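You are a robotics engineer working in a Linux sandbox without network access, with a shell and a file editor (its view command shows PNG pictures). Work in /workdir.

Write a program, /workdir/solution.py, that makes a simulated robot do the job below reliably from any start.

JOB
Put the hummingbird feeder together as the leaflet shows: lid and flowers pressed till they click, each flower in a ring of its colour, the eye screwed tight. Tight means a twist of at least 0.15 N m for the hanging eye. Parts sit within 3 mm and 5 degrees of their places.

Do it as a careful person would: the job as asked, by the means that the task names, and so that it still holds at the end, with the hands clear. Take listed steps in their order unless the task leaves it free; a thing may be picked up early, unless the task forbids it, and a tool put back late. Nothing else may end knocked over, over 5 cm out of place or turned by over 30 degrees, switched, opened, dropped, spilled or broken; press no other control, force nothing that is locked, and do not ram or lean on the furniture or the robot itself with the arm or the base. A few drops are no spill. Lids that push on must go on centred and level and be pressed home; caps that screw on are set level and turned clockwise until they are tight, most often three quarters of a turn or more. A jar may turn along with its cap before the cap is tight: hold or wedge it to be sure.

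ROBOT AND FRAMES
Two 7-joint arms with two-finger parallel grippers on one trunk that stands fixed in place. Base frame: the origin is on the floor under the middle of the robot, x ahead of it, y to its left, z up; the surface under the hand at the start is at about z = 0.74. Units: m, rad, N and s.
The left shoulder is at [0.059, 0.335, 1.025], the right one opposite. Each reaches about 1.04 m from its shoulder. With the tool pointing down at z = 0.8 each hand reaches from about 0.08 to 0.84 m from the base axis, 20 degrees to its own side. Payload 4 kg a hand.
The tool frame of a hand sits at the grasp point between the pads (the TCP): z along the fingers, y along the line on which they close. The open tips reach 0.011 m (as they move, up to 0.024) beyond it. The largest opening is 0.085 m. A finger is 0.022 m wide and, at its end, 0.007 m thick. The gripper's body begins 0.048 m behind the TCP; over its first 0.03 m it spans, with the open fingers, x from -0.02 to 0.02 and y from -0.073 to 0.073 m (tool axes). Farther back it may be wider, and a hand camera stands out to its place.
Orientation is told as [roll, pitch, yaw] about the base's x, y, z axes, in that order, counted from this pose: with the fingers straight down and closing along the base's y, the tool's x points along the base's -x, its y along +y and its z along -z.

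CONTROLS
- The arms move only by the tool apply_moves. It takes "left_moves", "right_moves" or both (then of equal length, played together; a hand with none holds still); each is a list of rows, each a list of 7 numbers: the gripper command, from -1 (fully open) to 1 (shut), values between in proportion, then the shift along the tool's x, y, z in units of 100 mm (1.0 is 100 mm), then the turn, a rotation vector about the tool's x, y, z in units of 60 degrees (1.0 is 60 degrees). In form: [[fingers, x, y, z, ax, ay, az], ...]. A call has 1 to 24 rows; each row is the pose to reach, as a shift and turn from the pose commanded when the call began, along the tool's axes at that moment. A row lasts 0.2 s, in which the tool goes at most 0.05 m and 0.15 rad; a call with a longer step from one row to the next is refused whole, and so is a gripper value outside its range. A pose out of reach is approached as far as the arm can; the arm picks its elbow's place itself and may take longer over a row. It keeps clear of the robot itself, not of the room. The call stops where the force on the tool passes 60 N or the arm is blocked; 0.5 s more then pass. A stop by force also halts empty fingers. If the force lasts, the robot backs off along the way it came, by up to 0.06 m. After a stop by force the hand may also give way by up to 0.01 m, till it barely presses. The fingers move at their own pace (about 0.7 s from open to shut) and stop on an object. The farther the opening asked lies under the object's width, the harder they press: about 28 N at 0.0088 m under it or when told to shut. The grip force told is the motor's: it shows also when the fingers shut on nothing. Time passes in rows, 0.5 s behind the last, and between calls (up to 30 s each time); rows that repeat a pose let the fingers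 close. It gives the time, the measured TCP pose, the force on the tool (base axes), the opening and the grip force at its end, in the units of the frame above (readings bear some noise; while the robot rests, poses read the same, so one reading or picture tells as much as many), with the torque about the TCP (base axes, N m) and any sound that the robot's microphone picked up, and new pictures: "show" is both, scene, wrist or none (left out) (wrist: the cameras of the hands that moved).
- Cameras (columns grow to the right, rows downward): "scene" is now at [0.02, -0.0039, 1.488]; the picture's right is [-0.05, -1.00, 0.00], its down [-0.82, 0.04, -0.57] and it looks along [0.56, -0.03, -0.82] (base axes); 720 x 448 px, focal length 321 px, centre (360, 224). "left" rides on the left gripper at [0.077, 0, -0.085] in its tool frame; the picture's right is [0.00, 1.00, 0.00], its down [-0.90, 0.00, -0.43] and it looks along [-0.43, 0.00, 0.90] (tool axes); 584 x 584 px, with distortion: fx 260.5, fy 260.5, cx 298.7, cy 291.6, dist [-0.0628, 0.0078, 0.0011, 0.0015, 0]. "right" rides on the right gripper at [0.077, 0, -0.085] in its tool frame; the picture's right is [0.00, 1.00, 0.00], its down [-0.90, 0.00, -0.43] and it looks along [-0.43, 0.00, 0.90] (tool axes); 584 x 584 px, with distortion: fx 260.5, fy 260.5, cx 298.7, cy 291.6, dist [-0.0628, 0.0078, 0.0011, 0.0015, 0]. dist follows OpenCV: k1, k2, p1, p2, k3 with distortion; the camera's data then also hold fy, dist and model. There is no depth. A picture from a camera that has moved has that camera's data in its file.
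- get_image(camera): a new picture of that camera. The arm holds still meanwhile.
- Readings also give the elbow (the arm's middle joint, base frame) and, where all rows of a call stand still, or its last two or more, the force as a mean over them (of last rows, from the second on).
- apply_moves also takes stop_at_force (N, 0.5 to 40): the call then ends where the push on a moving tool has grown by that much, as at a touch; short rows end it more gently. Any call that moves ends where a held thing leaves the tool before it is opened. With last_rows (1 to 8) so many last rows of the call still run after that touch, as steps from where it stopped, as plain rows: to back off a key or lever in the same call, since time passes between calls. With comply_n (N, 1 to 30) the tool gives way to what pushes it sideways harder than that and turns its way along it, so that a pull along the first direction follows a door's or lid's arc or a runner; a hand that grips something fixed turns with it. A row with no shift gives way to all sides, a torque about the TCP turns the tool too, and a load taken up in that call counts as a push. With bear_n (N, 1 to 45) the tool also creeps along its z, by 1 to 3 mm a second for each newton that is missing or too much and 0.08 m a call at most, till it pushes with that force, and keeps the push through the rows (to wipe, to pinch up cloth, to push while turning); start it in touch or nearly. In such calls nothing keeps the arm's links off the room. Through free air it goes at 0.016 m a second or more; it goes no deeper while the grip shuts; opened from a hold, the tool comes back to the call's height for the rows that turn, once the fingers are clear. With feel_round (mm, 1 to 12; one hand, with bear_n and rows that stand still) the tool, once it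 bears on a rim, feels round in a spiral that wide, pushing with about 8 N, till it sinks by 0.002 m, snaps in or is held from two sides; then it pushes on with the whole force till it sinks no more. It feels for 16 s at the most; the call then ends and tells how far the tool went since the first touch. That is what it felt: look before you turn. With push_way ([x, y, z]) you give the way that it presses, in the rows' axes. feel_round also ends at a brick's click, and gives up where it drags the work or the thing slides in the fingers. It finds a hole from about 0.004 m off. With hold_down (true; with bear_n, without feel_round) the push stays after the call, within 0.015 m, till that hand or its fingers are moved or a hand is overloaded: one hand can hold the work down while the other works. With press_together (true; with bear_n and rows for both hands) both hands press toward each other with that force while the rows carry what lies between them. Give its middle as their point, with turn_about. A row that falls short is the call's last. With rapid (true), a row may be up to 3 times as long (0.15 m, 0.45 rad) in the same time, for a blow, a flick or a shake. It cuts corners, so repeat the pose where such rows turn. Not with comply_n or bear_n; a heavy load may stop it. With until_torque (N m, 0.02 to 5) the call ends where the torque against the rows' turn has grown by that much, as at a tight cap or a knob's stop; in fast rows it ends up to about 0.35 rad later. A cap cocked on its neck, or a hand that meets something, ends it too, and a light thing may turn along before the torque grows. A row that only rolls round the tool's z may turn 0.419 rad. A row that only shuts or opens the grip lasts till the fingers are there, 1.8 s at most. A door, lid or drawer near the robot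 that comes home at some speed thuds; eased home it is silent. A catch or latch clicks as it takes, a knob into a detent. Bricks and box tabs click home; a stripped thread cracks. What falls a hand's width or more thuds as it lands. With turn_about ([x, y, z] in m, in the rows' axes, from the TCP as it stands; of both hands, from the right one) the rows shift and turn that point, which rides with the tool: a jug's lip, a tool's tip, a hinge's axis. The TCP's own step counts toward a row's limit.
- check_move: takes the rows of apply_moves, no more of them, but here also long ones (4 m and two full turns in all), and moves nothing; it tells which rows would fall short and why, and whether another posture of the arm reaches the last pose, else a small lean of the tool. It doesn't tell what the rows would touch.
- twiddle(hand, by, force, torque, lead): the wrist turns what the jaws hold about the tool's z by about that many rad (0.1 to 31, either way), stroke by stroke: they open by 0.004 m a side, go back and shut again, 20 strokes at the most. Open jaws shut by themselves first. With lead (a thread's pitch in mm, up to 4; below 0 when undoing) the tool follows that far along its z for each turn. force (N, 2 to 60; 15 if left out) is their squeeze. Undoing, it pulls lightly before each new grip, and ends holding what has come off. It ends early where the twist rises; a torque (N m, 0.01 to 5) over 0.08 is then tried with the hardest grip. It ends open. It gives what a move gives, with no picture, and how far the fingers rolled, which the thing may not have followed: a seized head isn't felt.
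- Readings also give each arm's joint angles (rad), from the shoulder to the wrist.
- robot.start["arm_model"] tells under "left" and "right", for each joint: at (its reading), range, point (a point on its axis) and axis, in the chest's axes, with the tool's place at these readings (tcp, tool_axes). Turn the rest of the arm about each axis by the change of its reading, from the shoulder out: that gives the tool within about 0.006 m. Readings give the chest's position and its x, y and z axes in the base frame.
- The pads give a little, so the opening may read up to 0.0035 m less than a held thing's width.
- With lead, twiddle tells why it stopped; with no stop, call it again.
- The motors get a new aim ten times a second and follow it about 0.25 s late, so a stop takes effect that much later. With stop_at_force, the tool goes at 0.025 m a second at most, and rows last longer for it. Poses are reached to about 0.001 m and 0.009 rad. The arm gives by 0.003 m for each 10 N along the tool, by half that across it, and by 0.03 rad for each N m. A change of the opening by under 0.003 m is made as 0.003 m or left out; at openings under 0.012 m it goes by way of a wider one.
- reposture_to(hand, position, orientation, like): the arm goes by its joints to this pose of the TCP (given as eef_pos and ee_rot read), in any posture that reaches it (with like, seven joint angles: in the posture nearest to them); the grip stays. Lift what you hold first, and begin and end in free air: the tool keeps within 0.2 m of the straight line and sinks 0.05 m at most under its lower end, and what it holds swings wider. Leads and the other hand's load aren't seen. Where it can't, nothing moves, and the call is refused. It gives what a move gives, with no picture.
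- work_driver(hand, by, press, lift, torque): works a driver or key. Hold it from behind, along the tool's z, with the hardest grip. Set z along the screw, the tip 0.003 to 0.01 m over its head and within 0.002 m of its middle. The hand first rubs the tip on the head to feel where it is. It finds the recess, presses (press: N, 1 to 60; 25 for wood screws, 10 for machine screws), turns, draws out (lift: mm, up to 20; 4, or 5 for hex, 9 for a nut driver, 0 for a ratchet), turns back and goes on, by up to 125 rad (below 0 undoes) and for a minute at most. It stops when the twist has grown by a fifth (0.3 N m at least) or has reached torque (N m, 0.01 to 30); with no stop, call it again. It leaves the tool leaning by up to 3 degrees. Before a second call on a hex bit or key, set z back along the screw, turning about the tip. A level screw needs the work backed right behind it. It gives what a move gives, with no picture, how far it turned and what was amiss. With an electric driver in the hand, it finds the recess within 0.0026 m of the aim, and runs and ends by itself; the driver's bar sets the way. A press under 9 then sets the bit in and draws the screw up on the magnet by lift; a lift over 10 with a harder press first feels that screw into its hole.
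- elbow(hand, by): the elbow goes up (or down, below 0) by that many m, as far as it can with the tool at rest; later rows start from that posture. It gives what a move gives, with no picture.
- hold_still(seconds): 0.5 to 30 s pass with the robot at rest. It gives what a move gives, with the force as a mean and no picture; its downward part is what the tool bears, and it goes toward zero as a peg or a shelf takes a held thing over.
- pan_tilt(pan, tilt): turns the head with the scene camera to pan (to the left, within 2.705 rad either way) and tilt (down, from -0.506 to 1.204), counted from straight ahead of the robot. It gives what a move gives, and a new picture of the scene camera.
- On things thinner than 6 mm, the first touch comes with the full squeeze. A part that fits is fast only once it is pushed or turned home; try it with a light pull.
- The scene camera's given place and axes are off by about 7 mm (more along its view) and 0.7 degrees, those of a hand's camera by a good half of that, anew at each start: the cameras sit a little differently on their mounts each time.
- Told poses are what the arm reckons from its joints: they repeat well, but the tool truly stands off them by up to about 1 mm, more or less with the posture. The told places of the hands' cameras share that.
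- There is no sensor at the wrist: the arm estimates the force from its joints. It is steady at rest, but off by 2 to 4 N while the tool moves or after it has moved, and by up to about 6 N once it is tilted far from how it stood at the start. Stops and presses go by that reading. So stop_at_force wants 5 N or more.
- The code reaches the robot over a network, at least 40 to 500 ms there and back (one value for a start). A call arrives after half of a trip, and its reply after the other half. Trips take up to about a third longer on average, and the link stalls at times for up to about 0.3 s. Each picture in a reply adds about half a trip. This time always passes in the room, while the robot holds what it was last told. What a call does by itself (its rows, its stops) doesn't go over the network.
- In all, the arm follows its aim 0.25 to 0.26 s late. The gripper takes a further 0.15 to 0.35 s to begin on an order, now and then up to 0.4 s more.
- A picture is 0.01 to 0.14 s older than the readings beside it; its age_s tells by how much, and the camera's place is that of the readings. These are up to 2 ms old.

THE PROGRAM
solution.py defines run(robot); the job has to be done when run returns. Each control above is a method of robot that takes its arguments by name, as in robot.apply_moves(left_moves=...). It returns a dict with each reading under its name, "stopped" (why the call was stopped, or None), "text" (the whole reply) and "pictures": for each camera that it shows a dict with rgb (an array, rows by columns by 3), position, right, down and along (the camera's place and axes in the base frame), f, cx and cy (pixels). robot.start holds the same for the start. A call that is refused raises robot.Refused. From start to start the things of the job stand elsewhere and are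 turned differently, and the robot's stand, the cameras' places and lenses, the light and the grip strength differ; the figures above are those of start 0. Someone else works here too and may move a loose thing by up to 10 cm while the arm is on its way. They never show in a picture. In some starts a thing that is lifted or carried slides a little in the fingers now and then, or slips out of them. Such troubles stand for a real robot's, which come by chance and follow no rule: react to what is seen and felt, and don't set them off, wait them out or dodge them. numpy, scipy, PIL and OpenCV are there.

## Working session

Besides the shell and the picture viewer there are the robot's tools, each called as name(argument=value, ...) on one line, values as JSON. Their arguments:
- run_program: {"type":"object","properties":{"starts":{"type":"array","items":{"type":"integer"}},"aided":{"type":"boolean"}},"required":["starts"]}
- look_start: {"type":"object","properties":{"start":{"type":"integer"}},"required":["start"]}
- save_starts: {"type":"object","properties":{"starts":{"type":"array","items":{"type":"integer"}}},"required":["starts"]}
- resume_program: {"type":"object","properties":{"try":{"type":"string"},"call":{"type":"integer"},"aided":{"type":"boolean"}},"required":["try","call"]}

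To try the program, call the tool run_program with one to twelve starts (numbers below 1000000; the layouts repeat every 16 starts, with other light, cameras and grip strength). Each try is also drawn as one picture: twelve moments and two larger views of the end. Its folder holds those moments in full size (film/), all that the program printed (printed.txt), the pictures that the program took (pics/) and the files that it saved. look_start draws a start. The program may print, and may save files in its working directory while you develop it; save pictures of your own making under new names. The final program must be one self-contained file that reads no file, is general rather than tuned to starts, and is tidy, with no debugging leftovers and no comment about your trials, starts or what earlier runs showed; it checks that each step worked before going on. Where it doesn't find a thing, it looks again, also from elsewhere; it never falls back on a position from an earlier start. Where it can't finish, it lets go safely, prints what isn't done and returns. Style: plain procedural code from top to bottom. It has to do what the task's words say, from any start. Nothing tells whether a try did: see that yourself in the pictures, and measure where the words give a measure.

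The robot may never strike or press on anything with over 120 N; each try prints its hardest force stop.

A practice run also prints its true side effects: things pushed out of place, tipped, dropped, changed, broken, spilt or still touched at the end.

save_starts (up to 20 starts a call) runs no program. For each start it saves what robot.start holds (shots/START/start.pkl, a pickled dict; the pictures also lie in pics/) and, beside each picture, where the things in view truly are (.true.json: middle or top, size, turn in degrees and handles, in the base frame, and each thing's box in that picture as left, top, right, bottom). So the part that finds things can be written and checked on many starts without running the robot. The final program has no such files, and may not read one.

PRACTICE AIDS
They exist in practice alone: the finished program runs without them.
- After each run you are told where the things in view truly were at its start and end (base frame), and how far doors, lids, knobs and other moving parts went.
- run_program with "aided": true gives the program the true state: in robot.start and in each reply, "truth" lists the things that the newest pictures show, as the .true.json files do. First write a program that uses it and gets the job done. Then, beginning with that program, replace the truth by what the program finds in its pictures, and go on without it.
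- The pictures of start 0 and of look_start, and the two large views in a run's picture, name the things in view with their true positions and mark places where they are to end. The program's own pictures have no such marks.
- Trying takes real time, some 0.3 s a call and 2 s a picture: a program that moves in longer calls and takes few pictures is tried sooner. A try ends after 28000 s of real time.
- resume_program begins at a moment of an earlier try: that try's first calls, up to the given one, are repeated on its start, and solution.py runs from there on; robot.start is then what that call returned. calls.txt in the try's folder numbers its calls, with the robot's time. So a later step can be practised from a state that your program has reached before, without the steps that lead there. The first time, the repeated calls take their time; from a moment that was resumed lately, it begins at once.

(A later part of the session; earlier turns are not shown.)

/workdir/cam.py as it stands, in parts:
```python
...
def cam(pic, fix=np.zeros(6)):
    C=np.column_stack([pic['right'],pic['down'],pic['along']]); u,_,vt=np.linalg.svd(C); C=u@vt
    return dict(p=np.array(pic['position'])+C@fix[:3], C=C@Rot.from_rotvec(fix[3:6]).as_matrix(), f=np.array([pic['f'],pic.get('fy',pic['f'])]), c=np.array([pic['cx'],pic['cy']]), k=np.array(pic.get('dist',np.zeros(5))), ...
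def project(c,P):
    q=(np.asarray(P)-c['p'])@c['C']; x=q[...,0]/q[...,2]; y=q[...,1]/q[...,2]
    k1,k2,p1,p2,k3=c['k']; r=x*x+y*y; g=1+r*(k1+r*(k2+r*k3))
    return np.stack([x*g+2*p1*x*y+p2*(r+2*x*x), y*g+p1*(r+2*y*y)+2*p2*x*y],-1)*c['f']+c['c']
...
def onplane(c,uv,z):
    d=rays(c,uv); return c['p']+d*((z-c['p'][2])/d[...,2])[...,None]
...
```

```bash
cd /workdir && mkdir -p src && cat > src/10_head.py <<'EOF'
"""Puts the hummingbird feeder together as its leaflet shows.

Order: lid, yellow flowers, white flowers, perch ring, spacer tube, ant moat, hanging eye.
Poses are 4x4 matrices in the base frame. A part's own frame has its origin in the middle
of its foot and its z along the axis that stands upright in the finished feeder.
"""
from types import SimpleNamespace

import cv2
import numpy as np
from numpy.linalg import inv, norm
from scipy.optimize import least_squares, minimize
from scipy.spatial.transform import Rotation

HANDS = ("left", "right")
SIDE = {"left": 1.0, "right": -1.0}
OTHER = {"left": "right", "right": "left"}
UP = np.array([0.0, 0.0, 1.0])
TOOL_DOWN = np.diag([-1.0, 1.0, -1.0])

# The robot.
UPPER_ARM, FOREARM, WRIST_TO_TCP = 0.4208, 0.3143, 0.3095
JOINT_LIMITS = np.array([3.05, 2.19, 3.05, 2.53, 3.05, 2.04, 3.05])
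REACH = 0.715
FULL_OPENING = 0.085
CAMERA_IN_TOOL = np.array([0.077, 0.0, -0.085])
TRAVEL_Z = 1.0

TABLE = 0.74

bot = SimpleNamespace()


class Trouble(Exception):
    """A step went wrong in a way that another attempt may put right."""


EOF
cat > src/20_geometry.py <<'EOF'
# ---------------------------------------------------------------- geometry

def frame(position=(0, 0, 0), rotvec=(0, 0, 0)):
    pose = np.eye(4)
    pose[:3, :3] = Rotation.from_rotvec(rotvec).as_matrix()
    pose[:3, 3] = position
    return pose


def shifted(pose, shift):
    return frame(shift) @ pose


def apply(pose, points):
    return np.asarray(points) @ pose[:3, :3].T + pose[:3, 3]


def rotvec_of(pose):
    return Rotation.from_matrix(pose[:3, :3]).as_rotvec()


def heading(angle):
    return np.stack([np.cos(angle), np.sin(angle), np.zeros_like(angle)], axis=-1)


def bearing_of(vector):
    return np.arctan2(vector[1], vector[0])


def wrapped(angle, period=2 * np.pi):
    return (angle + period / 2) % period - period / 2


def tool_pose(position, bearing, lean):
    """Fingers down, the camera's side toward the bearing, the wrist leaning away from that side."""
    return frame(position, bearing * UP) @ frame(rotvec=(0, -lean, 0)) @ frame(rotvec=(np.pi, 0, 0))


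def camera_over(point, height, pose):
    """The pose with the same orientation that has the hand's camera straight over the point."""
    return shifted(pose, point + height * UP - apply(pose, CAMERA_IN_TOOL))


EOF
cat > src/30_arms.py <<'EOF'
# ---------------------------------------------------------------- arms

def shoulder(hand):
    return np.array([0.059, 0.335 * SIDE[hand], 1.025])


def outward(hand, point):
    return bearing_of(point - shoulder(hand))


def shoulder_to_wrist(hand, pose):
    return apply(pose, [0, 0, -WRIST_TO_TCP]) - shoulder(hand)


def zyz_angles(rotations):
    return np.stack([np.arctan2(rotations[:, 1, 2], rotations[:, 0, 2]),
                     np.arccos(np.clip(rotations[:, 2, 2], -1, 1)),
                     np.arctan2(rotations[:, 2, 1], -rotations[:, 2, 0])], axis=1)


def postures(hand, pose):
    """Joint angles that reach the pose, for several swings of the elbow and both bends of the wrist,
    with a cost for each. The cost is infinite where the pose is out of reach."""
    swings = np.tile(np.radians([5, 15, 25, 35, 45, 55]), 2)
    flipped = np.arange(len(swings)) >= len(swings) // 2
    line = shoulder_to_wrist(hand, pose)
    span = norm(line)
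    if not 0.27 < span < REACH:
        return np.zeros((len(swings), 7)), np.full(len(swings), np.inf)
    along = line / span
    across = np.cross(UP, along) / norm(along[:2])
    to_elbow = (UPPER_ARM ** 2 - FOREARM ** 2 + span ** 2) / (2 * span)
    bulge = np.outer(np.cos(swings), np.cross(along, across)) + np.outer(np.sin(swings), SIDE[hand] * across)
    elbows = to_elbow * along + np.sqrt(UPPER_ARM ** 2 - to_elbow ** 2) * bulge
    upper, fore, hinge = elbows / UPPER_ARM, (line - elbows) / FOREARM, np.cross(bulge, along)
    at_shoulder = zyz_angles(np.stack([np.cross(hinge, upper), hinge, upper], axis=2))
    at_elbow = np.arccos(np.sum(upper * fore, axis=1))
    at_wrist = zyz_angles(np.stack([np.cross(hinge, fore), hinge, fore], axis=1) @ pose[:3, :3] * [-1, -1, 1])
    at_wrist[flipped] = wrapped(at_wrist[flipped] * [1, -1, 1] + [np.pi, 0, np.pi])
    side = SIDE[hand]
    joints = np.column_stack([at_shoulder, at_elbow, at_wrist]) * [-side, 1, side, 1, side, 1, side]
    spare = (JOINT_LIMITS - np.abs(joints)).min(axis=1)
    cost = (np.maximum(0.7 - spare, 0) * 4 + np.maximum(0.6 - np.abs(joints[:, 5]), 0) * 3
            + np.abs(swings - 0.4) * 0.5 + max(span - 0.66, 0) * 15 + flipped * 0.2)
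    return joints, np.where(spare > 0.15, cost, np.inf)


def lifted(hand, pose):
    """The pose at travelling height, drawn in or pushed out as far as the arm needs there."""
    pose = shifted(pose, max(TRAVEL_Z - pose[2, 3], 0) * UP)
    line = shoulder_to_wrist(hand, pose)
    level = np.sqrt(np.clip(line @ line, 0.32 ** 2, 0.68 ** 2) - line[2] ** 2)
    return shifted(pose, (level - norm(line[:2])) * heading(bearing_of(line)))


def best_posture(hand, poses):
    """The cost of passing through the poses in one posture, and that posture's joint angles at the first."""
    joints, costs = zip(*(postures(hand, pose) for pose in poses))
    total = np.mean(costs, axis=0) + 0.3 * np.ptp(joints, axis=0).max(axis=1) ** 2
    return total.min(), joints[0][total.argmin()]


def effort(hand, *poses):
    """The cost of coming down from travelling height through the poses; infinite if the arm can't."""
    return best_posture(hand, [lifted(hand, poses[0]), *poses])[0]


def pose_of(hand):
    pose = frame(bot.reply[hand + "_eef_pos"])
    pose[:3, :3] = Rotation.from_euler("xyz", bot.reply[hand + "_ee_rot"]).as_matrix() @ TOOL_DOWN
    return pose


def width_of(hand):
    return bot.reply[hand + "_gripper_width"]


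def call(control, **arguments):
    bot.reply = getattr(bot.robot, control)(**arguments)
    bot.sounds += str(bot.reply.get("heard", ""))
    return bot.reply


def play(hand, steps, **options):
    """Plays rows given as (shift, rotation vector) in the tool's axes. Returns why they stopped, if they did."""
    fingers = 1 - 2 * bot.opening[hand] / FULL_OPENING
    rows = [[float(v) for v in (fingers, *(shift * 10), *(turn / np.radians(60)))] for shift, turn in steps]
    return call("apply_moves", **{hand + "_moves": rows}, **options)["stopped"]


def rest(hand, rows=1, **options):
    return play(hand, [(np.zeros(3), np.zeros(3))] * rows, **options)


def move(hand, target, step=0.04, swing=0.14, **options):
    """Moves the tool in a straight line. Returns why it stopped early, if it did."""
    while True:
        way = inv(bot.aim[hand]) @ target
        shift, turn = way[:3, 3], rotvec_of(way)
        count = int(max(norm(shift) / step, norm(turn) / swing)) + 1
        shares = np.minimum(np.arange(1, min(count + 1, 24) + 1) / count, 1)
        stopped = play(hand, [(shift * share, turn * share) for share in shares], **options)
        aim = bot.aim[hand] @ frame(shift * shares[-1], turn * shares[-1])
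        gap = inv(aim) @ pose_of(hand)
        # Rows count from the commanded pose, which isn't told: it is tracked, and drawn toward the measured one.
        astray = stopped or norm(gap[:3, 3]) > 0.003 or norm(rotvec_of(gap)) > 0.03
        bot.aim[hand] = pose_of(hand) if astray else aim @ frame(gap[:3, 3] / 4, rotvec_of(gap) / 4)
        if stopped or shares[-1] == 1:
            return stopped


def off_by(hand, target):
    gap = inv(target) @ pose_of(hand)
    return max(norm(gap[:3, 3]), 0.05 * norm(rotvec_of(gap)))


def go(hand, target, tolerance=0.004, **options):
    """Moves through free air, and makes sure that the tool has arrived."""
    for _ in range(3):
        if move(hand, target, **options):
            raise Trouble(f"the {hand} hand was stopped: {bot.reply['stopped']}")
        if off_by(hand, target) < tolerance:
            return
    if off_by(hand, target) > 0.004:
        raise Trouble(f"the {hand} hand fell short")


def set_opening(hand, opening):
    bot.opening[hand] = float(np.clip(opening, 0, FULL_OPENING))
    rest(hand, 2)


def rise(hand):
    """Goes straight up until clear of everything on the table, then on to travelling height."""
    here = pose_of(hand)
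    if here[2, 3] < 0.9:
        move(hand, shifted(here, (0.91 - here[2, 3]) * UP))
    if here[2, 3] < TRAVEL_Z - 0.01:
        move(hand, lifted(hand, here))


def travel(hand, target, *onward):
    """Goes to a pose above the things on the table, in a posture that also suits the poses that follow."""
    via = lifted(hand, target)
    cost, joints = best_posture(hand, [via, target, *onward])
    if not np.isfinite(cost):
        raise Trouble(f"the {hand} hand can't reach there")
    rise(hand)
    orientation = Rotation.from_matrix(via[:3, :3] @ TOOL_DOWN).as_euler("xyz")
    try:
        call("reposture_to", hand=hand, position=via[:3, 3].tolist(), orientation=orientation.tolist(),
             like=joints.tolist())
    except bot.robot.Refused as refusal:
        raise Trouble(f"the {hand} arm found no way: {refusal}") from refusal
    bot.aim[hand] = pose_of(hand)
    if bot.reply["stopped"]:
        raise Trouble(f"the {hand} hand was stopped: {bot.reply['stopped']}")
    go(hand, target)


def park(hand):
    place = tool_pose([0.33, 0.47 * SIDE[hand], 1.02], 0.45 * SIDE[hand], 0)
    if off_by(hand, place) > 0.02:
        travel(hand, place)


EOF
cat > dev.py <<'EOF'
import glob,pickle,time,json,os
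import numpy as np
np.set_printoptions(precision=4,suppress=True,linewidth=170)
def source(): return ''.join(open(f).read() for f in sorted(glob.glob('/workdir/src/*.py')))
class Proxy:
    def __init__(s,robot,verbose=1):
        s._r=robot; s.start=robot.start; s.Refused=robot.Refused; s.log=[]; s.last=robot.start; s.verbose=verbose; s.n=0; s.tag=''; s.seen={}
    def __getattr__(s,name):
        f=getattr(s._r,name)
        def g(**kw):
            s.n+=1
            try: r=f(**kw)
            except s.Refused as e:
                print('      REFUSED',name,str(e)[:300]); raise
            if 'left_eef_pos' in r: s.last=r
            for c,p in (r.get('pictures') or {}).items():
                s.log.append(dict(n=s.n,tag=s.tag,h=c,pic=p,r={k:v for k,v in s.last.items() if k not in('pictures','text','arm_model','truth')},truth=r.get('truth')))
            if name!='get_image' and name!='check_move':
                h=kw.get('hand') or ('left' if 'left_moves' in kw else 'right')
                extra={k:v for k,v in r.items() if k not in s.start and 'joints allow' not in k and 'mean force' not in k and k not in('pictures','truth') and not k.startswith('stopped') and 'still pressing' not in k}
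                if s.verbose>1 or (s.verbose and (r['stopped'] or extra)):
                    opt={k:v for k,v in kw.items() if k in('stop_at_force','bear_n','feel_round','until_torque')}
                    print(f"    #{s.n} {r['clock']:.1f} {name[:5]} {h[0]} p",r[h+'_eef_pos'],'F',r[h+'_ft_force'],'w',r[h+'_gripper_width'],r[h+'_grasp_force'],opt or '',(r['stopped'] or '')[:130],extra or '')
            return r
        return g
    def save(s):
        import cv2
        for e in s.log:
            if 'rgb' in e['pic']:
                p=dict(e['pic']); p['png']=cv2.imencode('.png',p.pop('rgb'))[1]; e['pic']=p
        pickle.dump(s.log,open('log.pkl','wb'))
def load(run):
    import cv2
    L=pickle.load(open(glob.glob(f'/workdir/runs/{run}*')[0]+'/log.pkl','rb'))
    for e in L:
        if 'png' in e['pic']: e['pic']['rgb']=cv2.imdecode(e['pic'].pop('png'),1)
    return L
EOF
cat > solution.py <<'EOF'
exec(open('/workdir/dev.py').read())
exec(source())
def run(robot):
    P=Proxy(robot,1)
    try: main(P)
    finally: P.save()
def main(robot):
    bot.robot=robot; bot.reply=robot.start; bot.sounds=''
    bot.aim={h:pose_of(h) for h in HANDS}; bot.opening={h:FULL_OPENING for h in HANDS}
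    T={}
    def snap(h,tag):
        robot.tag=tag
        r=robot.get_image(camera=h)
        for t in r['truth']: T[(t['name'],round(t['centre'][0],2),round(t['centre'][1],2))]=t
    def rep(h,tag,t0):
        print(f"{tag:24s} dt {bot.reply['clock']-t0:.1f}",h[0],np.array(bot.reply[h+'_joint angles']),'elbow',bot.reply[h+'_elbow'])
    park('right')
    for h,ys in (('left',(0.12,0.42)),('right',(-0.12,-0.42))):
        for x,y in ((0.42,ys[0]),(0.64,ys[0]),(0.64,ys[1]),(0.42,ys[1])):
            t0=bot.reply['clock']
            p=np.array([x,y,TABLE]); tp=camera_over(p,0.36,tool_pose(p,0,0.35))
            print('   ik',best_posture(h,[lifted(h,tp),tp]))
            travel(h,tp); rep(h,f'survey {x} {y}',t0); snap(h,'survey')
        park(h)
    last=None
    for t in sorted(T.values(),key=lambda t:-t['centre'][1]):
        if not any(k in t['name'] for k in ('feeder','perch','spacer','moat','eye','thumb')): continue
        p=np.array(t['centre']); p[2]=0.76
        opts=[]
        for h in HANDS:
            for b in np.radians(np.arange(0,360,30)):
                g=tool_pose(p,b,0.68); l=camera_over(p,0.26,g)
                opts.append((effort(h,l,g),h,b))
        c,h,b=min(opts); g=tool_pose(p,b,0.68); l=camera_over(p,0.26,g)
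        if last and last!=h: park(last)
        last=h
        t0=bot.reply['clock']
        print('   ik',round(c,2),round(b,2),best_posture(h,[lifted(h,l),l,g])[1])
        try:
            travel(h,shifted(l,-0.1*heading(b)),l,g); rep(h,t['name'],t0); snap(h,'side '+t['name'])
            go(h,l); snap(h,'top '+t['name']); rep(h,'',t0)
        except Trouble as e: print('TROUBLE',e)
EOF
```

```text
(no output)
```

run_program(starts=[103], aided=true)

```text
start 103: the program ran to its end; ended at 262 s after 123 calls; force stops 0; side effects: none; picture: runs/022_start103/film.png
truly, at the start (base frame, m): feeder dish middle [0.555, -0.04, 0.8], turned -90.0 degrees; perch ring middle [0.382, -0.26, 0.746], turned 113.0 degrees; spacer tube middle [0.755, -0.145, 0.757], turned 150.0 degrees; ant moat middle [0.695, 0.037, 0.752], turned -13.0 degrees; red feeder lid middle [0.376, 0.124, 0.752], turned 2.0 degrees; yellow feeder flower middle [0.781, 0.058, 0.752], turned -83.0 degrees; white feeder flower middle [0.677, -0.056, 0.752], turned 116.0 degrees; yellow feeder flower middle [0.52, 0.115, 0.752], turned -107.0 degrees; white feeder flower middle [0.593, 0.095, 0.752], turned 87.0 degrees; yellow feeder flower middle [0.696, 0.277, 0.752], turned 16.0 degrees; white feeder flower middle [0.704, -0.122, 0.752], turned -179.0 degrees; hanging eye middle [0.731, -0.251, 0.749], turned -167.0 degrees; flower rack middle [0.71, 0.17, 0.748], turned -90.0 degrees; leaflet middle [0.914, -0.121, 0.873], turned -89.0 degrees; thumb nut middle [0.6, -0.5, 0.747], turned -90.0 degrees
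truly, at the end (base frame, m): feeder dish middle [0.555, -0.04, 0.8], turned -90.0 degrees; perch ring middle [0.382, -0.26, 0.746], turned 113.0 degrees; spacer tube middle [0.755, -0.145, 0.757], turned 150.0 degrees; ant moat middle [0.695, 0.037, 0.752], turned -13.0 degrees; red feeder lid middle [0.376, 0.124, 0.752], turned 2.0 degrees; yellow feeder flower middle [0.781, 0.058, 0.752], turned -83.0 degrees; white feeder flower middle [0.677, -0.056, 0.752], turned 116.0 degrees; yellow feeder flower middle [0.52, 0.115, 0.752], turned -107.0 degrees; white feeder flower middle [0.593, 0.095, 0.752], turned 87.0 degrees; yellow feeder flower middle [0.696, 0.277, 0.752], turned 16.0 degrees; white feeder flower middle [0.704, -0.122, 0.752], turned -179.0 degrees; hanging eye middle [0.731, -0.251, 0.749], turned -167.0 degrees; thumb nut middle [0.6, -0.57, 0.747], turned -90.0 degrees; sooty cracked globe middle [0.71, -0.56, 0.795], turned -90.0 degrees; thumb nut middle [0.6, -0.5, 0.747], turned -90.0 degrees; lamp crown middle [0.5, -0.525, 0.776], turned -90.0 degrees
009  1.103 -1.738] elbow [0.3418, 0.1549, 1.284]
   ik 0.14 0.0 [ 0.4385  0.6003 -0.7501  1.5773  1.2     1.0644 -1.6462]
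feeder dish              dt 6.6 l [ 0.562  0.688 -0.787  1.883  1.428  1.089 -2.147] elbow [0.2869, 0.1959, 1.3531]
                         dt 8.8 l [ 0.436  0.77  -0.752  1.693  1.452  1.012 -1.913] elbow [0.3259, 0.2139, 1.3301]
   ik 0.07 1.57 [-0.0835  0.8903 -0.5396  0.9276 -0.2616  1.2324  1.3981]
white feeder flower      dt 8.0 r [-0.279  0.988 -0.55   1.084 -0.253  1.131  1.637] elbow [0.3942, -0.4331, 1.2589]
                         dt 10.1 r [-0.11   0.991 -0.543  1.065 -0.253  1.037  1.513] elbow [0.408, -0.3751, 1.2579]
   ik 0.08 5.76 [ 0.284   0.7613 -0.6095  1.2208  1.138   1.244  -1.6272]
white feeder flower      dt 13.9 r [ 0.443  0.798 -0.539  1.503  1.223  1.154 -2.025] elbow [0.333, -0.2068, 1.321]
                         dt 16.1 r [ 0.302  0.86  -0.529  1.354  1.241  1.084 -1.829] elbow [0.3648, -0.2419, 1.301]
   ik 0.08 5.76 [ 0.2567  0.8289 -0.5695  1.0682  1.117   1.2213 -1.4898]
spacer tube              dt 4.8 r [ 0.351  0.85  -0.565  1.405  1.253  1.136 -1.909] elbow [0.3569, -0.2282, 1.3049]
                         dt 7.0 r [ 0.236  0.937 -0.56   1.201  1.251  1.089 -1.684] elbow [0.3892, -0.2582, 1.2759]
   ik 0.11 5.76 [-0.0081  0.6941 -0.6587  1.3706  1.1622  1.0745 -1.5213]
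hanging eye              dt 5.9 r [ 0.087  0.744 -0.682  1.7    1.381  1.052 -2.   ] elbow [0.3421, -0.3119, 1.3369]
                         dt 7.9 r [-0.021  0.841 -0.663  1.477  1.375  0.998 -1.758] elbow [0.3711, -0.343, 1.3079]
   ik 0.07 4.19 [ 0.5307  0.8284 -0.5698  1.0693 -0.2507  1.0798  1.3013]
perch ring               dt 7.8 l [ 0.298  0.918 -0.618  1.285 -0.248  0.939  1.553] elbow [0.379, 0.238, 1.2829]
                         dt 9.8 l [ 0.497  0.946 -0.592  1.206 -0.237  0.876  1.408] elbow [0.3609, 0.1739, 1.2742]
   ik 0.08 1.05 [-0.976   0.7416 -0.6228  1.2649 -0.2921  1.2284  1.6384]
thumb nut                dt 8.6 r [-1.124  0.916 -0.583  1.265 -0.232  1.197  1.864] elbow [0.1979, -0.6319, 1.284]
                         dt 10.7 r [-0.981  0.874 -0.602  1.367 -0.267  1.04   1.754] elbow [0.2327, -0.6, 1.2969]
   ik 0.14 1.05 [-0.9934  0.8377 -0.5649  1.0481 -0.274   1.3917  1.6862]
thumb nut                dt 5.7 r [-1.115  1.018 -0.52   0.995 -0.22   1.389  1.885] elbow [0.2108, -0.6532, 1.2482]
                         dt 7.9 r [-1.002  0.953 -0.543  1.154 -0.253  1.211  1.791] elbow [0.239, -0.6212, 1.2711]
```

```bash
cd /workdir && cut -c1-200 runs/021_start103/printed.txt | head -80
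```

```text
cut: runs/021_start103/printed.txt: No such file or directory
```

```bash
cd /workdir && cut -c1-200 runs/022_start103/printed.txt | head -44; cat > sheet.py <<'EOF'
import sys,cv2,numpy as np
from dev import load
L=load(sys.argv[1])
idx=eval(sys.argv[2]) if len(sys.argv)>2 else range(len(L))
ims=[]
for i in idx:
    e=L[i]; im=e['pic']['rgb'][...,::-1]
    if e['h']=='scene': im=cv2.resize(im[40:332,214:506],(584,584),interpolation=cv2.INTER_CUBIC)
    else: im=im[::-1,::-1].copy()
    cv2.putText(im,f"{i} #{e['n']} {e['h'][0]} {e['tag']}",(5,575),0,0.7,(255,255,0),2); ims.append(im)
n=4 if len(ims)>9 else 3 if len(ims)>4 else 2
while len(ims)%n: ims.append(ims[0]*0)
o=np.vstack([np.hstack(ims[i:i+n]) for i in range(0,len(ims),n)])
if n>=3: o=cv2.resize(o,None,fx=2.4/n,fy=2.4/n,interpolation=cv2.INTER_AREA)
cv2.imwrite('pics/a.png',o)
EOF
python3 sheet.py 022 "list(range(8))+[8,9,12,13]"
```

```text
   ik (np.float64(0.7948710112987868), array([-0.4247,  0.3232, -1.5196,  2.0172,  0.7419,  1.0513, -1.4282]))
survey 0.42 0.12         dt 13.8 l [-0.344  0.316 -1.384  2.011  0.742  1.004 -1.398] elbow [0.174, 0.3821, 1.4271]
   ik (np.float64(0.01823167721039377), array([-0.0076,  0.5587, -0.773 ,  1.4673,  0.6863,  1.0474, -0.9208]))
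survey 0.64 0.12         dt 4.2 l [-0.007  0.574 -0.757  1.475  0.7    1.023 -0.918] elbow [0.2851, 0.3391, 1.3801]
   ik (np.float64(0.01825032594444692), array([-0.7774,  0.4881, -0.8811,  1.6149,  0.4745,  0.8839, -0.2216]))
survey 0.64 0.42         dt 4.7 l [-0.75   0.513 -0.836  1.597  0.476  0.873 -0.201] elbow [0.2029, 0.473, 1.3939]
   ik (np.float64(1.483178323601157), array([-2.1413,  0.3202, -2.0771,  2.1885,  0.3543,  0.7834, -0.1197]))
survey 0.42 0.42         dt 5.9 l [-2.025  0.323 -1.892  2.169  0.368  0.757 -0.061] elbow [-0.0081, 0.4388, 1.426]
   ik (np.float64(0.7948710112987859), array([-0.4247,  0.3232, -1.5196,  2.0172,  0.7419,  1.0513, -1.4282]))
survey 0.42 -0.12        dt 5.6 r [-0.342  0.314 -1.375  2.009  0.735  1.002 -1.384] elbow [0.174, -0.3819, 1.4272]
   ik (np.float64(0.018231677210393774), array([-0.0076,  0.5587, -0.773 ,  1.4673,  0.6863,  1.0474, -0.9208]))
survey 0.64 -0.12        dt 4.3 r [-0.009  0.578 -0.763  1.471  0.7    1.026 -0.923] elbow [0.2859, -0.3388, 1.3801]
   ik (np.float64(0.01825032594444692), array([-0.7774,  0.4881, -0.8811,  1.6149,  0.4745,  0.8839, -0.2216]))
survey 0.64 -0.42        dt 4.7 r [-0.759  0.51  -0.843  1.609  0.476  0.862 -0.211] elbow [0.2009, -0.4739, 1.3938]
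   ik (np.float64(1.483178323601157), array([-2.1413,  0.3202, -2.0771,  2.1885,  0.3543,  0.7834, -0.1197]))
survey 0.42 -0.42        dt 6.0 r [-2.025  0.337 -1.895  2.175  0.377  0.752 -0.061] elbow [-0.011, -0.4439, 1.424]
   ik 0.13 0.52 [-0.1111  0.6206 -0.7275  1.5328  1.1936  1.0375 -1.5851]
yellow feeder flower     dt 6.8 l [ 0.04   0.663 -0.681  1.862  1.417  0.99  -2.087] elbow [0.316, 0.3261, 1.3591]
                         dt 8.8 l [-0.08   0.759 -0.653  1.648  1.414  0.923 -1.84 ] elbow [0.3449, 0.3601, 1.333]
   ik 0.13 2.09 [ 0.1891  0.6483 -0.6994  1.4718 -0.3116  1.0014  1.4986]
red feeder lid           dt 8.3 r [-0.01   0.806 -0.688  1.578 -0.262  0.913  1.749] elbow [0.361, -0.3399, 1.3191]
                         dt 10.5 r [ 0.188  0.799 -0.688  1.587 -0.279  0.787  1.604] elbow [0.3551, -0.2811, 1.3209]
   ik 0.1 0.0 [ 0.6637  0.6735 -0.6762  1.4162  1.1666  1.1738 -1.6739]
yellow feeder flower     dt 14.4 r [ 0.831  0.733 -0.635  1.693  1.297  1.131 -2.112] elbow [0.2529, -0.1279, 1.3401]
                         dt 16.5 r [ 0.688  0.799 -0.614  1.536  1.323  1.056 -1.902] elbow [0.2951, -0.145, 1.3209]
   ik 0.08 4.71 [-0.2823  0.7023 -0.6521  1.3523 -0.2986  1.058   1.4874]
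white feeder flower      dt 8.3 l [-0.478  0.85  -0.648  1.45  -0.255  0.977  1.728] elbow [0.335, 0.48, 1.305]
                         dt 10.3 l [-0.293  0.846 -0.648  1.459 -0.269  0.86   1.595] elbow [0.358, 0.4268, 1.3059]
   ik 0.12 0.0 [ 0.2255  0.8126 -0.5784  1.1051  1.0058  0.8908 -1.0235]
yellow feeder flower     dt 12.7 l [ 0.265  0.747 -0.513  1.593  1.347  0.695 -1.595] elbow [0.335, 0.262, 1.336]
                         dt 14.6 l [ 0.208  0.927 -0.572  1.229  1.225  0.759 -1.26 ] elbow [0.3893, 0.2669, 1.2799]
   ik 0.1 0.52 [ 0.4816  0.8586 -0.5544  1.0005  1.1118  1.3624 -1.6162]
ant moat                 dt 6.7 l [ 0.714  0.859 -0.304  1.272  1.014  1.175 -1.92 ] elbow [0.3029, 0.1269, 1.3011]
                         dt 8.8 l [ 0.574  0.911 -0.279  1.148  1.009  1.103 -1.738] elbow [0.3418, 0.1549, 1.284]
   ik 0.14 0.0 [ 0.4385  0.6003 -0.7501  1.5773  1.2     1.0644 -1.6462]
feeder dish              dt 6.6 l [ 0.562  0.688 -0.787  1.883  1.428  1.089 -2.147] elbow [0.2869, 0.1959, 1.3531]
                         dt 8.8 l [ 0.436  0.77  -0.752  1.693  1.452  1.012 -1.913] elbow [0.3259, 0.2139, 1.3301]
   ik 0.07 1.57 [-0.0835  0.8903 -0.5396  0.9276 -0.2616  1.2324  1.3981]
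white feeder flower      dt 8.0 r [-0.279  0.988 -0.55   1.084 -0.253  1.131  1.637] elbow [0.3942, -0.4331, 1.2589]
                         dt 10.1 r [-0.11   0.991 -0.543  1.065 -0.253  1.037  1.513] elbow [0.408, -0.3751, 1.2579]
   ik 0.08 5.76 [ 0.284   0.7613 -0.6095  1.2208  1.138   1.244  -1.6272]
white feeder flower      dt 13.9 r [ 0.443  0.798 -0.539  1.503  1.223  1.154 -2.025] elbow [0.333, -0.2068, 1.321]
                         dt 16.1 r [ 0.302  0.86  -0.529  1.354  1.241  1.084 -1.829] elbow [0.3648, -0.2419, 1.301]
   ik 0.08 5.76 [ 0.2567  0.8289 -0.5695  1.0682  1.117   1.2213 -1.4898]
```

View /workdir/pics/a.png

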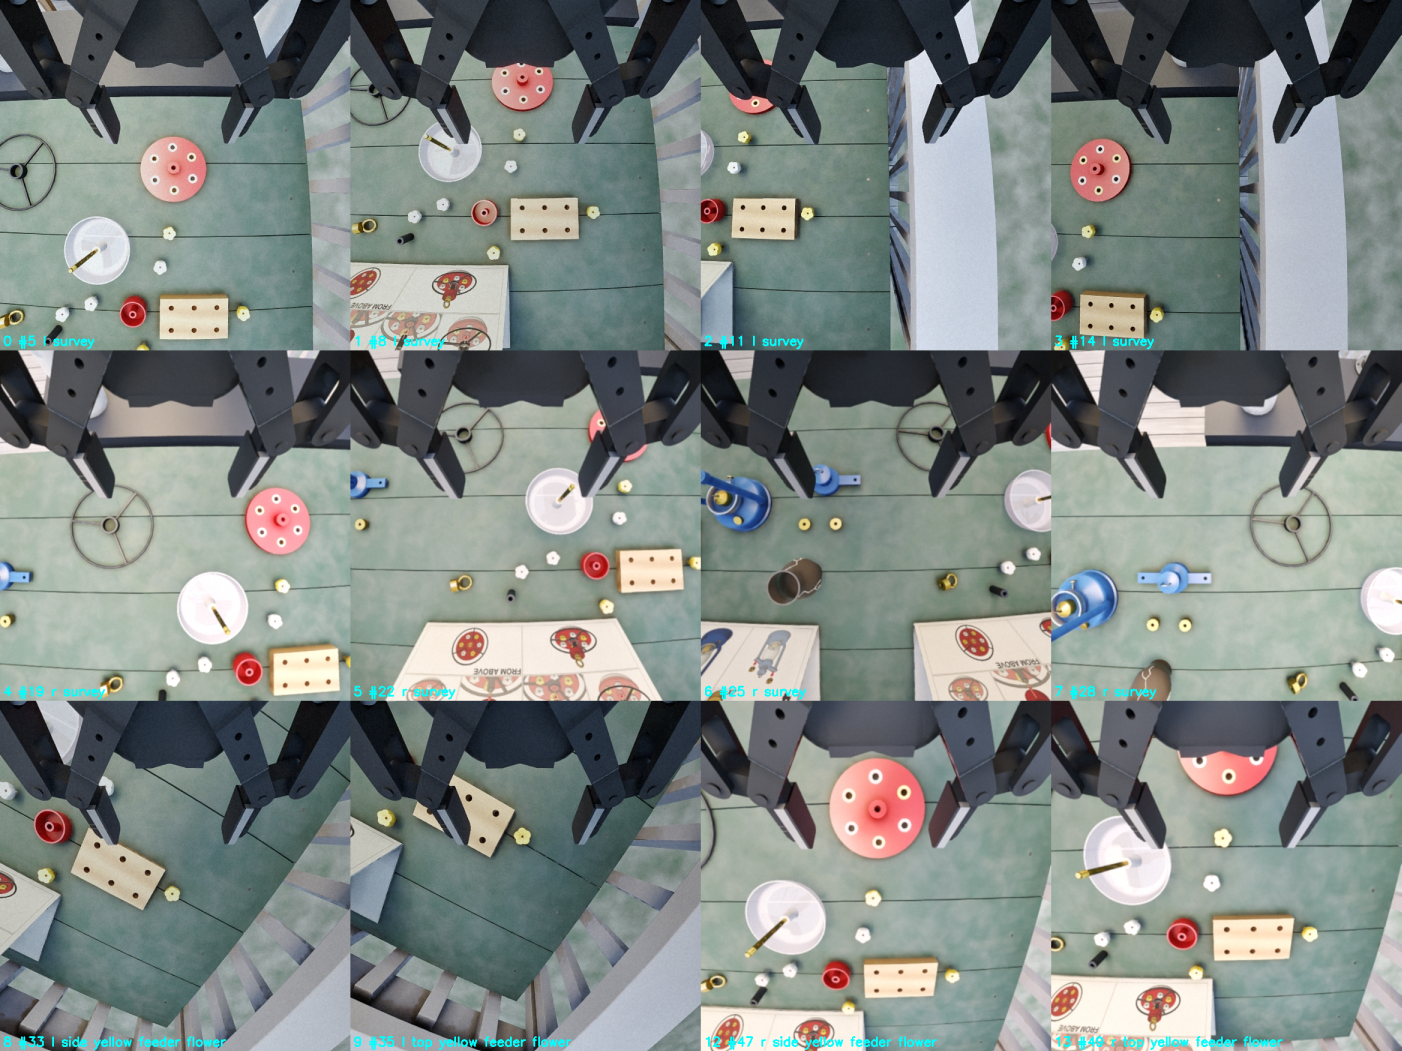

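```bash
cd /workdir && python3 -c "
import sys,cv2,numpy as np
from dev import load
from cam import *
L=load('022')
ims=[]
for i in [0,3,7]:
    c=cam(L[i]['pic']); print(c['p'])
    im=c['rgb'][...,::-1].copy()
    for k in range(0,584,50):
        cv2.line(im,(k,0),(k,6),(0,0,255)); cv2.putText(im,str(k),(k,16),0,0.35,(0,0,255)); cv2.putText(im,str(k),(0,k+4),0,0.35,(0,0,255))
    ims.append(im)
cv2.imwrite('pics/a.png',np.hstack(ims))
d=pickle.load(open('shots/103/start.pkl','rb'))
cv2.imwrite('pics/b.png',cv2.resize(d['pictures']['scene']['rgb'][...,::-1],None,fx=1.5,fy=1.5))
"
```

```text
[0.4194 0.1205 1.1013]
[0.4197 0.4205 1.1011]
[ 0.4203 -0.4204  1.1006]
```

View /workdir/pics/a.png

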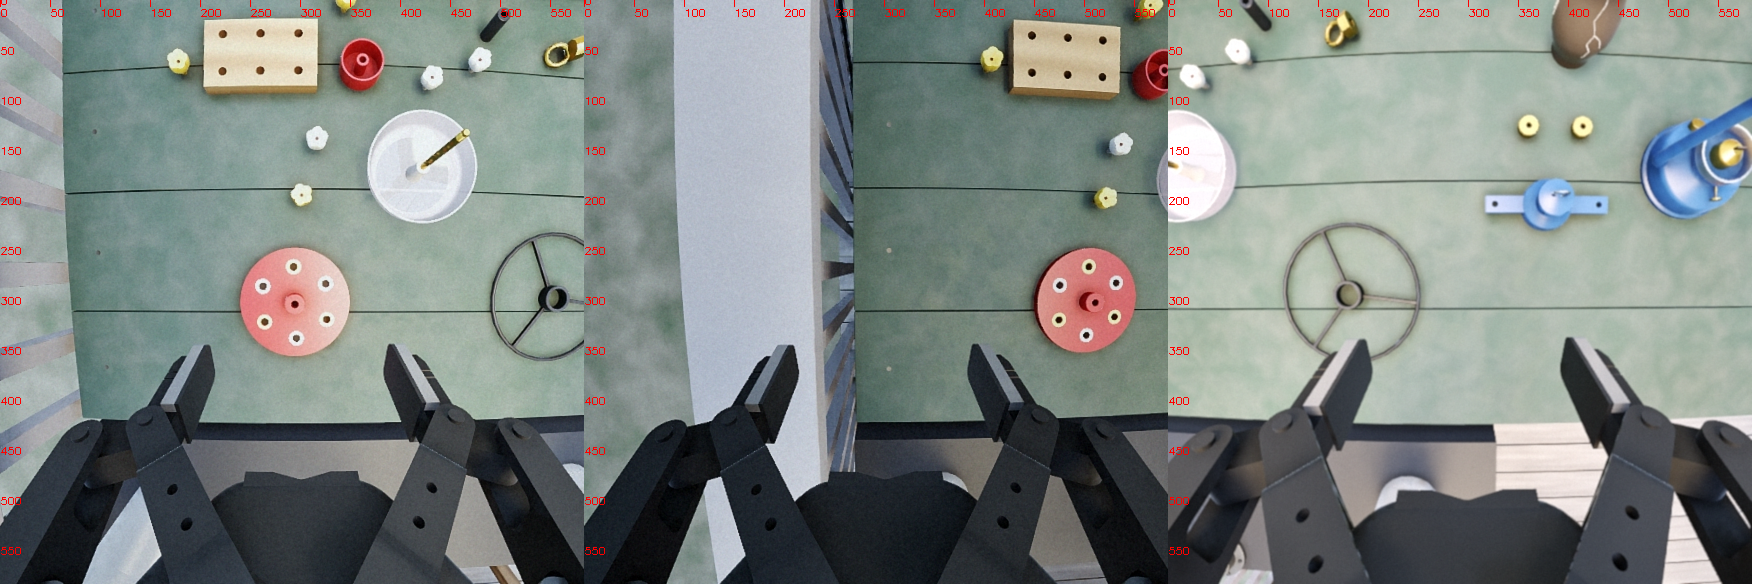

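View /workdir/pics/b.png

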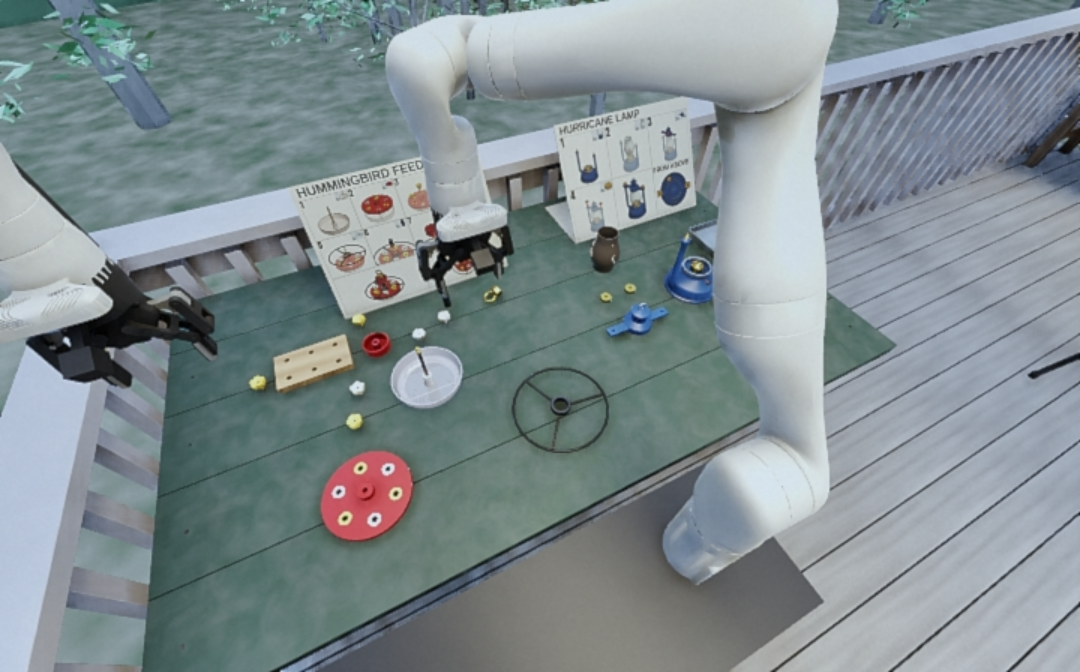

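```bash
cd /workdir && python3 -c "
import sys,cv2,numpy as np
from dev import load
from cam import *
np.set_printoptions(precision=3,suppress=True)
L=load('022')
c0,c3=cam(L[0]['pic']),cam(L[3]['pic'])
print('table edge',onplane(c0,[67,200],0.74),onplane(c3,[269,200],0.74),'near edge',onplane(c0,[300,420],0.74))
d=pickle.load(open('shots/103/start.pkl','rb')); cs=cam(d['pictures']['scene'])
for z in (0.88,0.9,0.92,0.94,0.96,0.98):
    print(z,onplane(c3,[228,200],z),onplane(c3,[92,200],z),onplane(cs,np.array([[92,385],[40,670]])/1.5,z).ravel(), 'far',onplane(cs,np.array([[200,252],[530,165]])/1.5,z).ravel())
c7=cam(L[7]['pic']); print('lamp',onplane(c7,[520,165],0.75))
import json,glob
for s in range(16):
    T={}
    for f in glob.glob(f'shots/{s}/pics/*.true.json'):
        for t in json.load(open(f))['things']: T[(t['name'],tuple(t['centre']))]=t
    T=list(T.values()); rack=[t for t in T if 'rack' in t['name']][0]
    off=rack['centre'][1]-0.17
    print(s,round(off,2),'max flower y',round(max(t['centre'][1] for t in T if 'feeder flower' in t['name'])-off,3),'lid y',[round(t['centre'][1]-off,3) for t in T if 'lid' in t['name']],[t['centre'] for t in T if t['name']=='leaflet'])
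"
```

```text
table edge [0.515 0.455 0.74 ] [0.508 0.462 0.74 ] near edge [0.193 0.118 0.74 ]
0.88 [0.474 0.48  0.88 ] [0.477 0.6   0.88 ] [0.71  0.482 0.88  0.277 0.473 0.88 ] far [ 1.024  0.321  0.88   1.039 -0.506  0.88 ]
0.9 [0.469 0.475 0.9  ] [0.472 0.584 0.9  ] [0.687 0.465 0.9   0.269 0.456 0.9  ] far [ 0.991  0.31   0.9    1.005 -0.491  0.9  ]
0.92 [0.464 0.469 0.92 ] [0.467 0.568 0.92 ] [0.665 0.448 0.92  0.261 0.44  0.92 ] far [ 0.958  0.298  0.92   0.972 -0.475  0.92 ]
0.94 [0.459 0.464 0.94 ] [0.461 0.552 0.94 ] [0.642 0.431 0.94  0.252 0.423 0.94 ] far [ 0.926  0.286  0.94   0.939 -0.46   0.94 ]
0.96 [0.454 0.459 0.96 ] [0.456 0.535 0.96 ] [0.62  0.414 0.96  0.244 0.406 0.96 ] far [ 0.893  0.275  0.96   0.906 -0.445  0.96 ]
0.98 [0.449 0.453 0.98 ] [0.451 0.519 0.98 ] [0.597 0.398 0.98  0.235 0.39  0.98 ] far [ 0.86   0.263  0.98   0.872 -0.429  0.98 ]
lamp [ 0.563 -0.719  0.75 ]
0 0.0 max flower y 0.313 lid y [0.205] [[0.929, -0.04, 0.873]]
1 0.0 max flower y 0.348 lid y [0.231] []
2 0.0 max flower y 0.383 lid y [0.243] []
3 0.1 max flower y 0.181 lid y [0.212] []
4 0.0 max flower y 0.353 lid y [0.244] []
5 -0.63 max flower y 0.998 lid y [0.883] []
6 0.2 max flower y 0.36 lid y [0.218] [[0.929, 0.16, 0.873]]
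7 0.0 max flower y 0.277 lid y [0.124] []
8 0.0 max flower y 0.312 lid y [0.133] []
9 0.0 max flower y 0.327 lid y [0.259] []
10 0.0 max flower y 0.334 lid y [0.254] []
11 0.0 max flower y 0.372 lid y [0.19] []
12 0.05 max flower y 0.371 lid y [0.213] []
13 0.0 max flower y 0.3 lid y [0.276] []
14 0.0 max flower y 0.376 lid y [0.252] []
15 0.1 max flower y 0.11 lid y [0.253] []
```

```bash
cd /workdir && python3 -c "
from dev import *
L=load('022')
print({(t['name'],tuple(t['centre']),tuple(t['size'])) for e in L for t in e['truth'] if not any(k in t['name'] for k in ('feeder','perch','spacer','moat','eye'))})
import cv2,collections
from cam import *
F=collections.defaultdict(list)
for s in list(range(16))+list(range(100,120)):
    d=pickle.load(open(f'shots/{s}/start.pkl','rb'))
    for h in ('left','right'):
        pic=d['pictures'][h]; c=cam(pic); im=cv2.GaussianBlur(pic['rgb'].astype(np.float32),(0,0),0.8)
        lg=np.log(im+10)
        g=np.stack(np.meshgrid(np.arange(0.3,0.75,0.01),np.arange(-0.35,0.4,0.01),[0.74]),-1).reshape(-1,3)
        uv=project(c,g); ok=(uv>0).all(1)&(uv[:,0]<583)&(uv[:,1]<335); uv=uv[ok].astype(int)
        px=lg[uv[:,1],uv[:,0]]; tab=np.median(px,0)
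        def feat(p): q=p-tab; return np.stack([q[...,0]-q[...,1],q[...,2]-q[...,1],q[...,1]],-1)
        F['tableabs'].append([tab[0]-tab[1],tab[2]-tab[1],np.exp(tab[1])-10])
        f=feat(px); F['table10'].append(np.percentile(f,5,0)); F['table75'].append(np.percentile(f,75,0))
        for t in json.load(open(f'shots/{s}/pics/000_{h}.true.json'))['things']:
            if 'box' not in t: continue
            l,tp,r,b=t['box']
            if l<2 or tp<2 or r>581 or b>340 and not(225<l and r<375 and b<450): continue
            p=feat(lg[tp:b+1,l:r+1]).reshape(-1,3)
            dist=np.linalg.norm(p*[3,2,1],axis=1); p=p[dist>np.percentile(dist,88 if 'perch' in t['name'] else 60)]
            F[t['name']].append(np.median(p,0))
for k,v in F.items():
    v=np.array(v); print(f'{k:22s}',len(v),' '.join(str(np.percentile(v[:,i],[0,10,50,90,100]).round(2)) for i in range(3)))
"
```

```text
{('sooty cracked globe', (0.71, -0.56, 0.795), (0.077, 0.077, 0.11)), ('lamp crown', (0.5, -0.525, 0.776), (0.16, 0.067, 0.072)), ('thumb nut', (0.6, -0.57, 0.747), (0.026, 0.026, 0.014)), ('flower rack', (0.71, 0.17, 0.748), (0.15, 0.09, 0.016)), ('leaflet', (0.914, -0.121, 0.873), (0.42, 0.193, 0.265)), ('thumb nut', (0.6, -0.5, 0.747), (0.026, 0.026, 0.014)), ('lamp tank', (0.55, -0.72, 0.831), (0.154, 0.128, 0.182))}
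tableabs               72 [-0.24 -0.22 -0.17 -0.12 -0.05] [-0.13 -0.06 -0.02  0.02  0.04] [118.28 133.23 145.04 162.35 221.95]
table10                72 [-0.11 -0.08 -0.06 -0.05 -0.04] [-0.14 -0.06 -0.04 -0.03 -0.02] [-0.56 -0.47 -0.39 -0.31 -0.25]
table75                72 [0.01 0.03 0.03 0.04 0.14] [0.01 0.01 0.02 0.02 0.03] [0.02 0.03 0.04 0.06 0.1 ]
feeder dish            61 [0.08 0.14 0.17 0.2  0.22] [-0.04  0.01  0.05  0.08  0.11] [0.13 0.38 0.43 0.47 0.53]
red feeder lid         40 [0.32 0.61 0.85 0.98 1.11] [-0.05 -0.01  0.09  0.13  0.17] [-0.4  -0.34 -0.25 -0.07  0.2 ]
white feeder flower    98 [0.05 0.12 0.17 0.19 0.23] [-0.04 -0.    0.02  0.05  0.11] [0.13 0.37 0.48 0.54 0.62]
yellow feeder flower   112 [0.08 0.17 0.2  0.24 0.26] [-0.6  -0.53 -0.43 -0.31 -0.14] [0.06 0.17 0.32 0.44 0.51]
hanging eye            40 [0.2  0.22 0.25 0.31 0.35] [-0.84 -0.8  -0.54 -0.41 -0.37] [-0.76 -0.7  -0.52 -0.23 -0.05]
flower rack            17 [0.17 0.23 0.25 0.27 0.28] [-0.16 -0.15 -0.13 -0.11 -0.04] [0.07 0.3  0.33 0.39 0.41]
perch ring             37 [0.04 0.06 0.09 0.1  0.12] [-0.03  0.01  0.05  0.07  0.08] [-0.74 -0.65 -0.57 -0.49 -0.41]
thumb nut              41 [0.09 0.18 0.2  0.23 0.25] [-0.46 -0.4  -0.3  -0.25 -0.22] [-0.78 -0.54 -0.01  0.38  0.49]
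spacer tube            29 [-0.04 -0.02  0.01  0.05  0.07] [-0.03  0.03  0.06  0.1   0.1 ] [-1.63 -1.58 -1.33 -1.13 -1.08]
ant moat               24 [1.39 1.43 1.68 1.78 1.83] [0.02 0.04 0.08 0.1  0.12] [-1.91 -1.79 -1.73 -1.47 -1.38]
lamp crown             22 [-0.29 -0.28 -0.17 -0.13 -0.12] [0.3  0.32 0.35 0.39 0.42] [-0.38 -0.29 -0.16 -0.08 -0.03]
```

```bash
cd /workdir && cat > t_col.py <<'EOF'
from dev import *
import cv2,collections
from cam import *
F=collections.defaultdict(list); EX=[]
for s in list(range(16))+list(range(100,120)):
    d=pickle.load(open(f'shots/{s}/start.pkl','rb'))
    for h in ('left','right'):
        pic=d['pictures'][h]; c=cam(pic); im=cv2.GaussianBlur(pic['rgb'].astype(np.float32),(0,0),0.8)
        lg=np.log((im+10)/(290-im))
        g=np.stack(np.meshgrid(np.arange(0.3,0.75,0.01),np.arange(-0.35,0.4,0.01),[0.74]),-1).reshape(-1,3)
        uv=project(c,g); ok=(uv>0).all(1)&(uv[:,0]<583)&(uv[:,1]<335); uv=uv[ok].astype(int)
        px=lg[uv[:,1],uv[:,0]]; tab=np.median(px,0)
        def feat(p): q=p-tab; return np.stack([q[...,0]-q[...,1],q[...,2]-q[...,1],q[...,1]],-1)
        F['tableabs'].append([tab[0]-tab[1],tab[2]-tab[1],tab[1]])
        EX.append((tab[1],tab[0]-tab[1],s,h,pic['rgb']))
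        f=feat(px); F['table10'].append(np.percentile(f,5,0)); F['table75'].append(np.percentile(f,75,0))
        for t in json.load(open(f'shots/{s}/pics/000_{h}.true.json'))['things']:
            if 'box' not in t: continue
            l,tp,r,b=t['box']
            if l<2 or tp<2 or r>581 or b>340 and not(225<l and r<375 and b<450): continue
            p=feat(lg[tp:b+1,l:r+1]).reshape(-1,3)
            dist=np.linalg.norm(p*[3,2,1],axis=1); p=p[dist>np.percentile(dist,88 if 'perch' in t['name'] else 60)]
            F[t['name']].append(np.median(p,0))
for k,v in F.items():
    v=np.array(v); print(f'{k:22s}',len(v),' '.join(str(np.percentile(v[:,i],[0,10,50,90,100]).round(2)) for i in range(3)))
EX.sort(key=lambda e:e[0]); A=EX[:2]+EX[-4:]
print([(round(e[0],2),round(e[1],2),e[2],e[3]) for e in A])
cv2.imwrite('pics/a.png',np.vstack([np.hstack([e[4][:450,:,::-1] for e in A[i:i+3]]) for i in (0,3)]))
EOF
python3 t_col.py
```

```text
tableabs               72 [-0.55 -0.42 -0.32 -0.23 -0.13] [-0.27 -0.12 -0.04  0.03  0.1 ] [-0.29 -0.09  0.07  0.3   1.23]
table10                72 [-0.16 -0.12 -0.09 -0.07 -0.06] [-0.37 -0.11 -0.07 -0.05 -0.03] [-1.16 -0.88 -0.67 -0.53 -0.44]
table75                72 [0.01 0.05 0.06 0.08 0.25] [0.02 0.02 0.03 0.05 0.06] [0.05 0.06 0.08 0.14 0.23]
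feeder dish            61 [0.1  0.22 0.32 0.39 0.55] [-0.09  0.05  0.18  0.32  0.42] [0.79 1.09 1.29 1.67 1.83]
red feeder lid         40 [0.76 1.81 2.05 2.43 2.73] [-0.11 -0.03  0.16  0.28  0.36] [-0.69 -0.58 -0.46 -0.11  0.45]
white feeder flower    98 [0.06 0.18 0.3  0.41 0.56] [-0.11 -0.03  0.05  0.12  0.22] [0.71 1.37 1.61 1.88 2.03]
yellow feeder flower   112 [0.18 0.31 0.44 0.59 0.64] [-1.6  -1.36 -1.17 -0.89 -0.38] [0.79 1.1  1.48 1.73 1.84]
hanging eye            40 [0.39 0.43 0.51 0.57 0.65] [-1.11 -1.07 -0.94 -0.75 -0.7 ] [-1.23 -0.98 -0.4   0.14  0.36]
flower rack            17 [0.54 0.59 0.65 0.77 0.79] [-0.59 -0.56 -0.41 -0.32 -0.19] [0.39 0.87 1.11 1.33 1.36]
perch ring             37 [0.16 0.18 0.21 0.27 0.3 ] [0.01 0.03 0.09 0.11 0.15] [-1.25 -1.09 -0.97 -0.84 -0.72]
thumb nut              41 [0.22 0.31 0.45 0.53 0.62] [-1.34 -1.12 -0.94 -0.81 -0.49] [0.87 1.09 1.39 1.61 1.87]
spacer tube            29 [0.07 0.1  0.15 0.18 0.21] [0.   0.03 0.09 0.12 0.15] [-2.35 -2.23 -1.98 -1.69 -1.55]
ant moat               24 [1.94 2.05 2.24 2.47 2.55] [0.06 0.07 0.11 0.14 0.15] [-2.53 -2.5  -2.35 -2.13 -2.01]
lamp crown             22 [-0.48 -0.42 -0.27 -0.19 -0.16] [0.67 0.76 0.91 1.05 1.14] [-0.26 -0.21 -0.09  0.02  0.14]
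[(np.float32(-0.29), np.float32(-0.2), 3, 'left'), (np.float32(-0.22), np.float32(-0.29), 101, 'right'), (np.float32(0.47), np.float32(-0.39), 6, 'left'), (np.float32(0.57), np.float32(-0.47), 115, 'right'), (np.float32(0.57), np.float32(-0.13), 103, 'right'), (np.float32(1.23), np.float32(-0.55), 108, 'left')]
```

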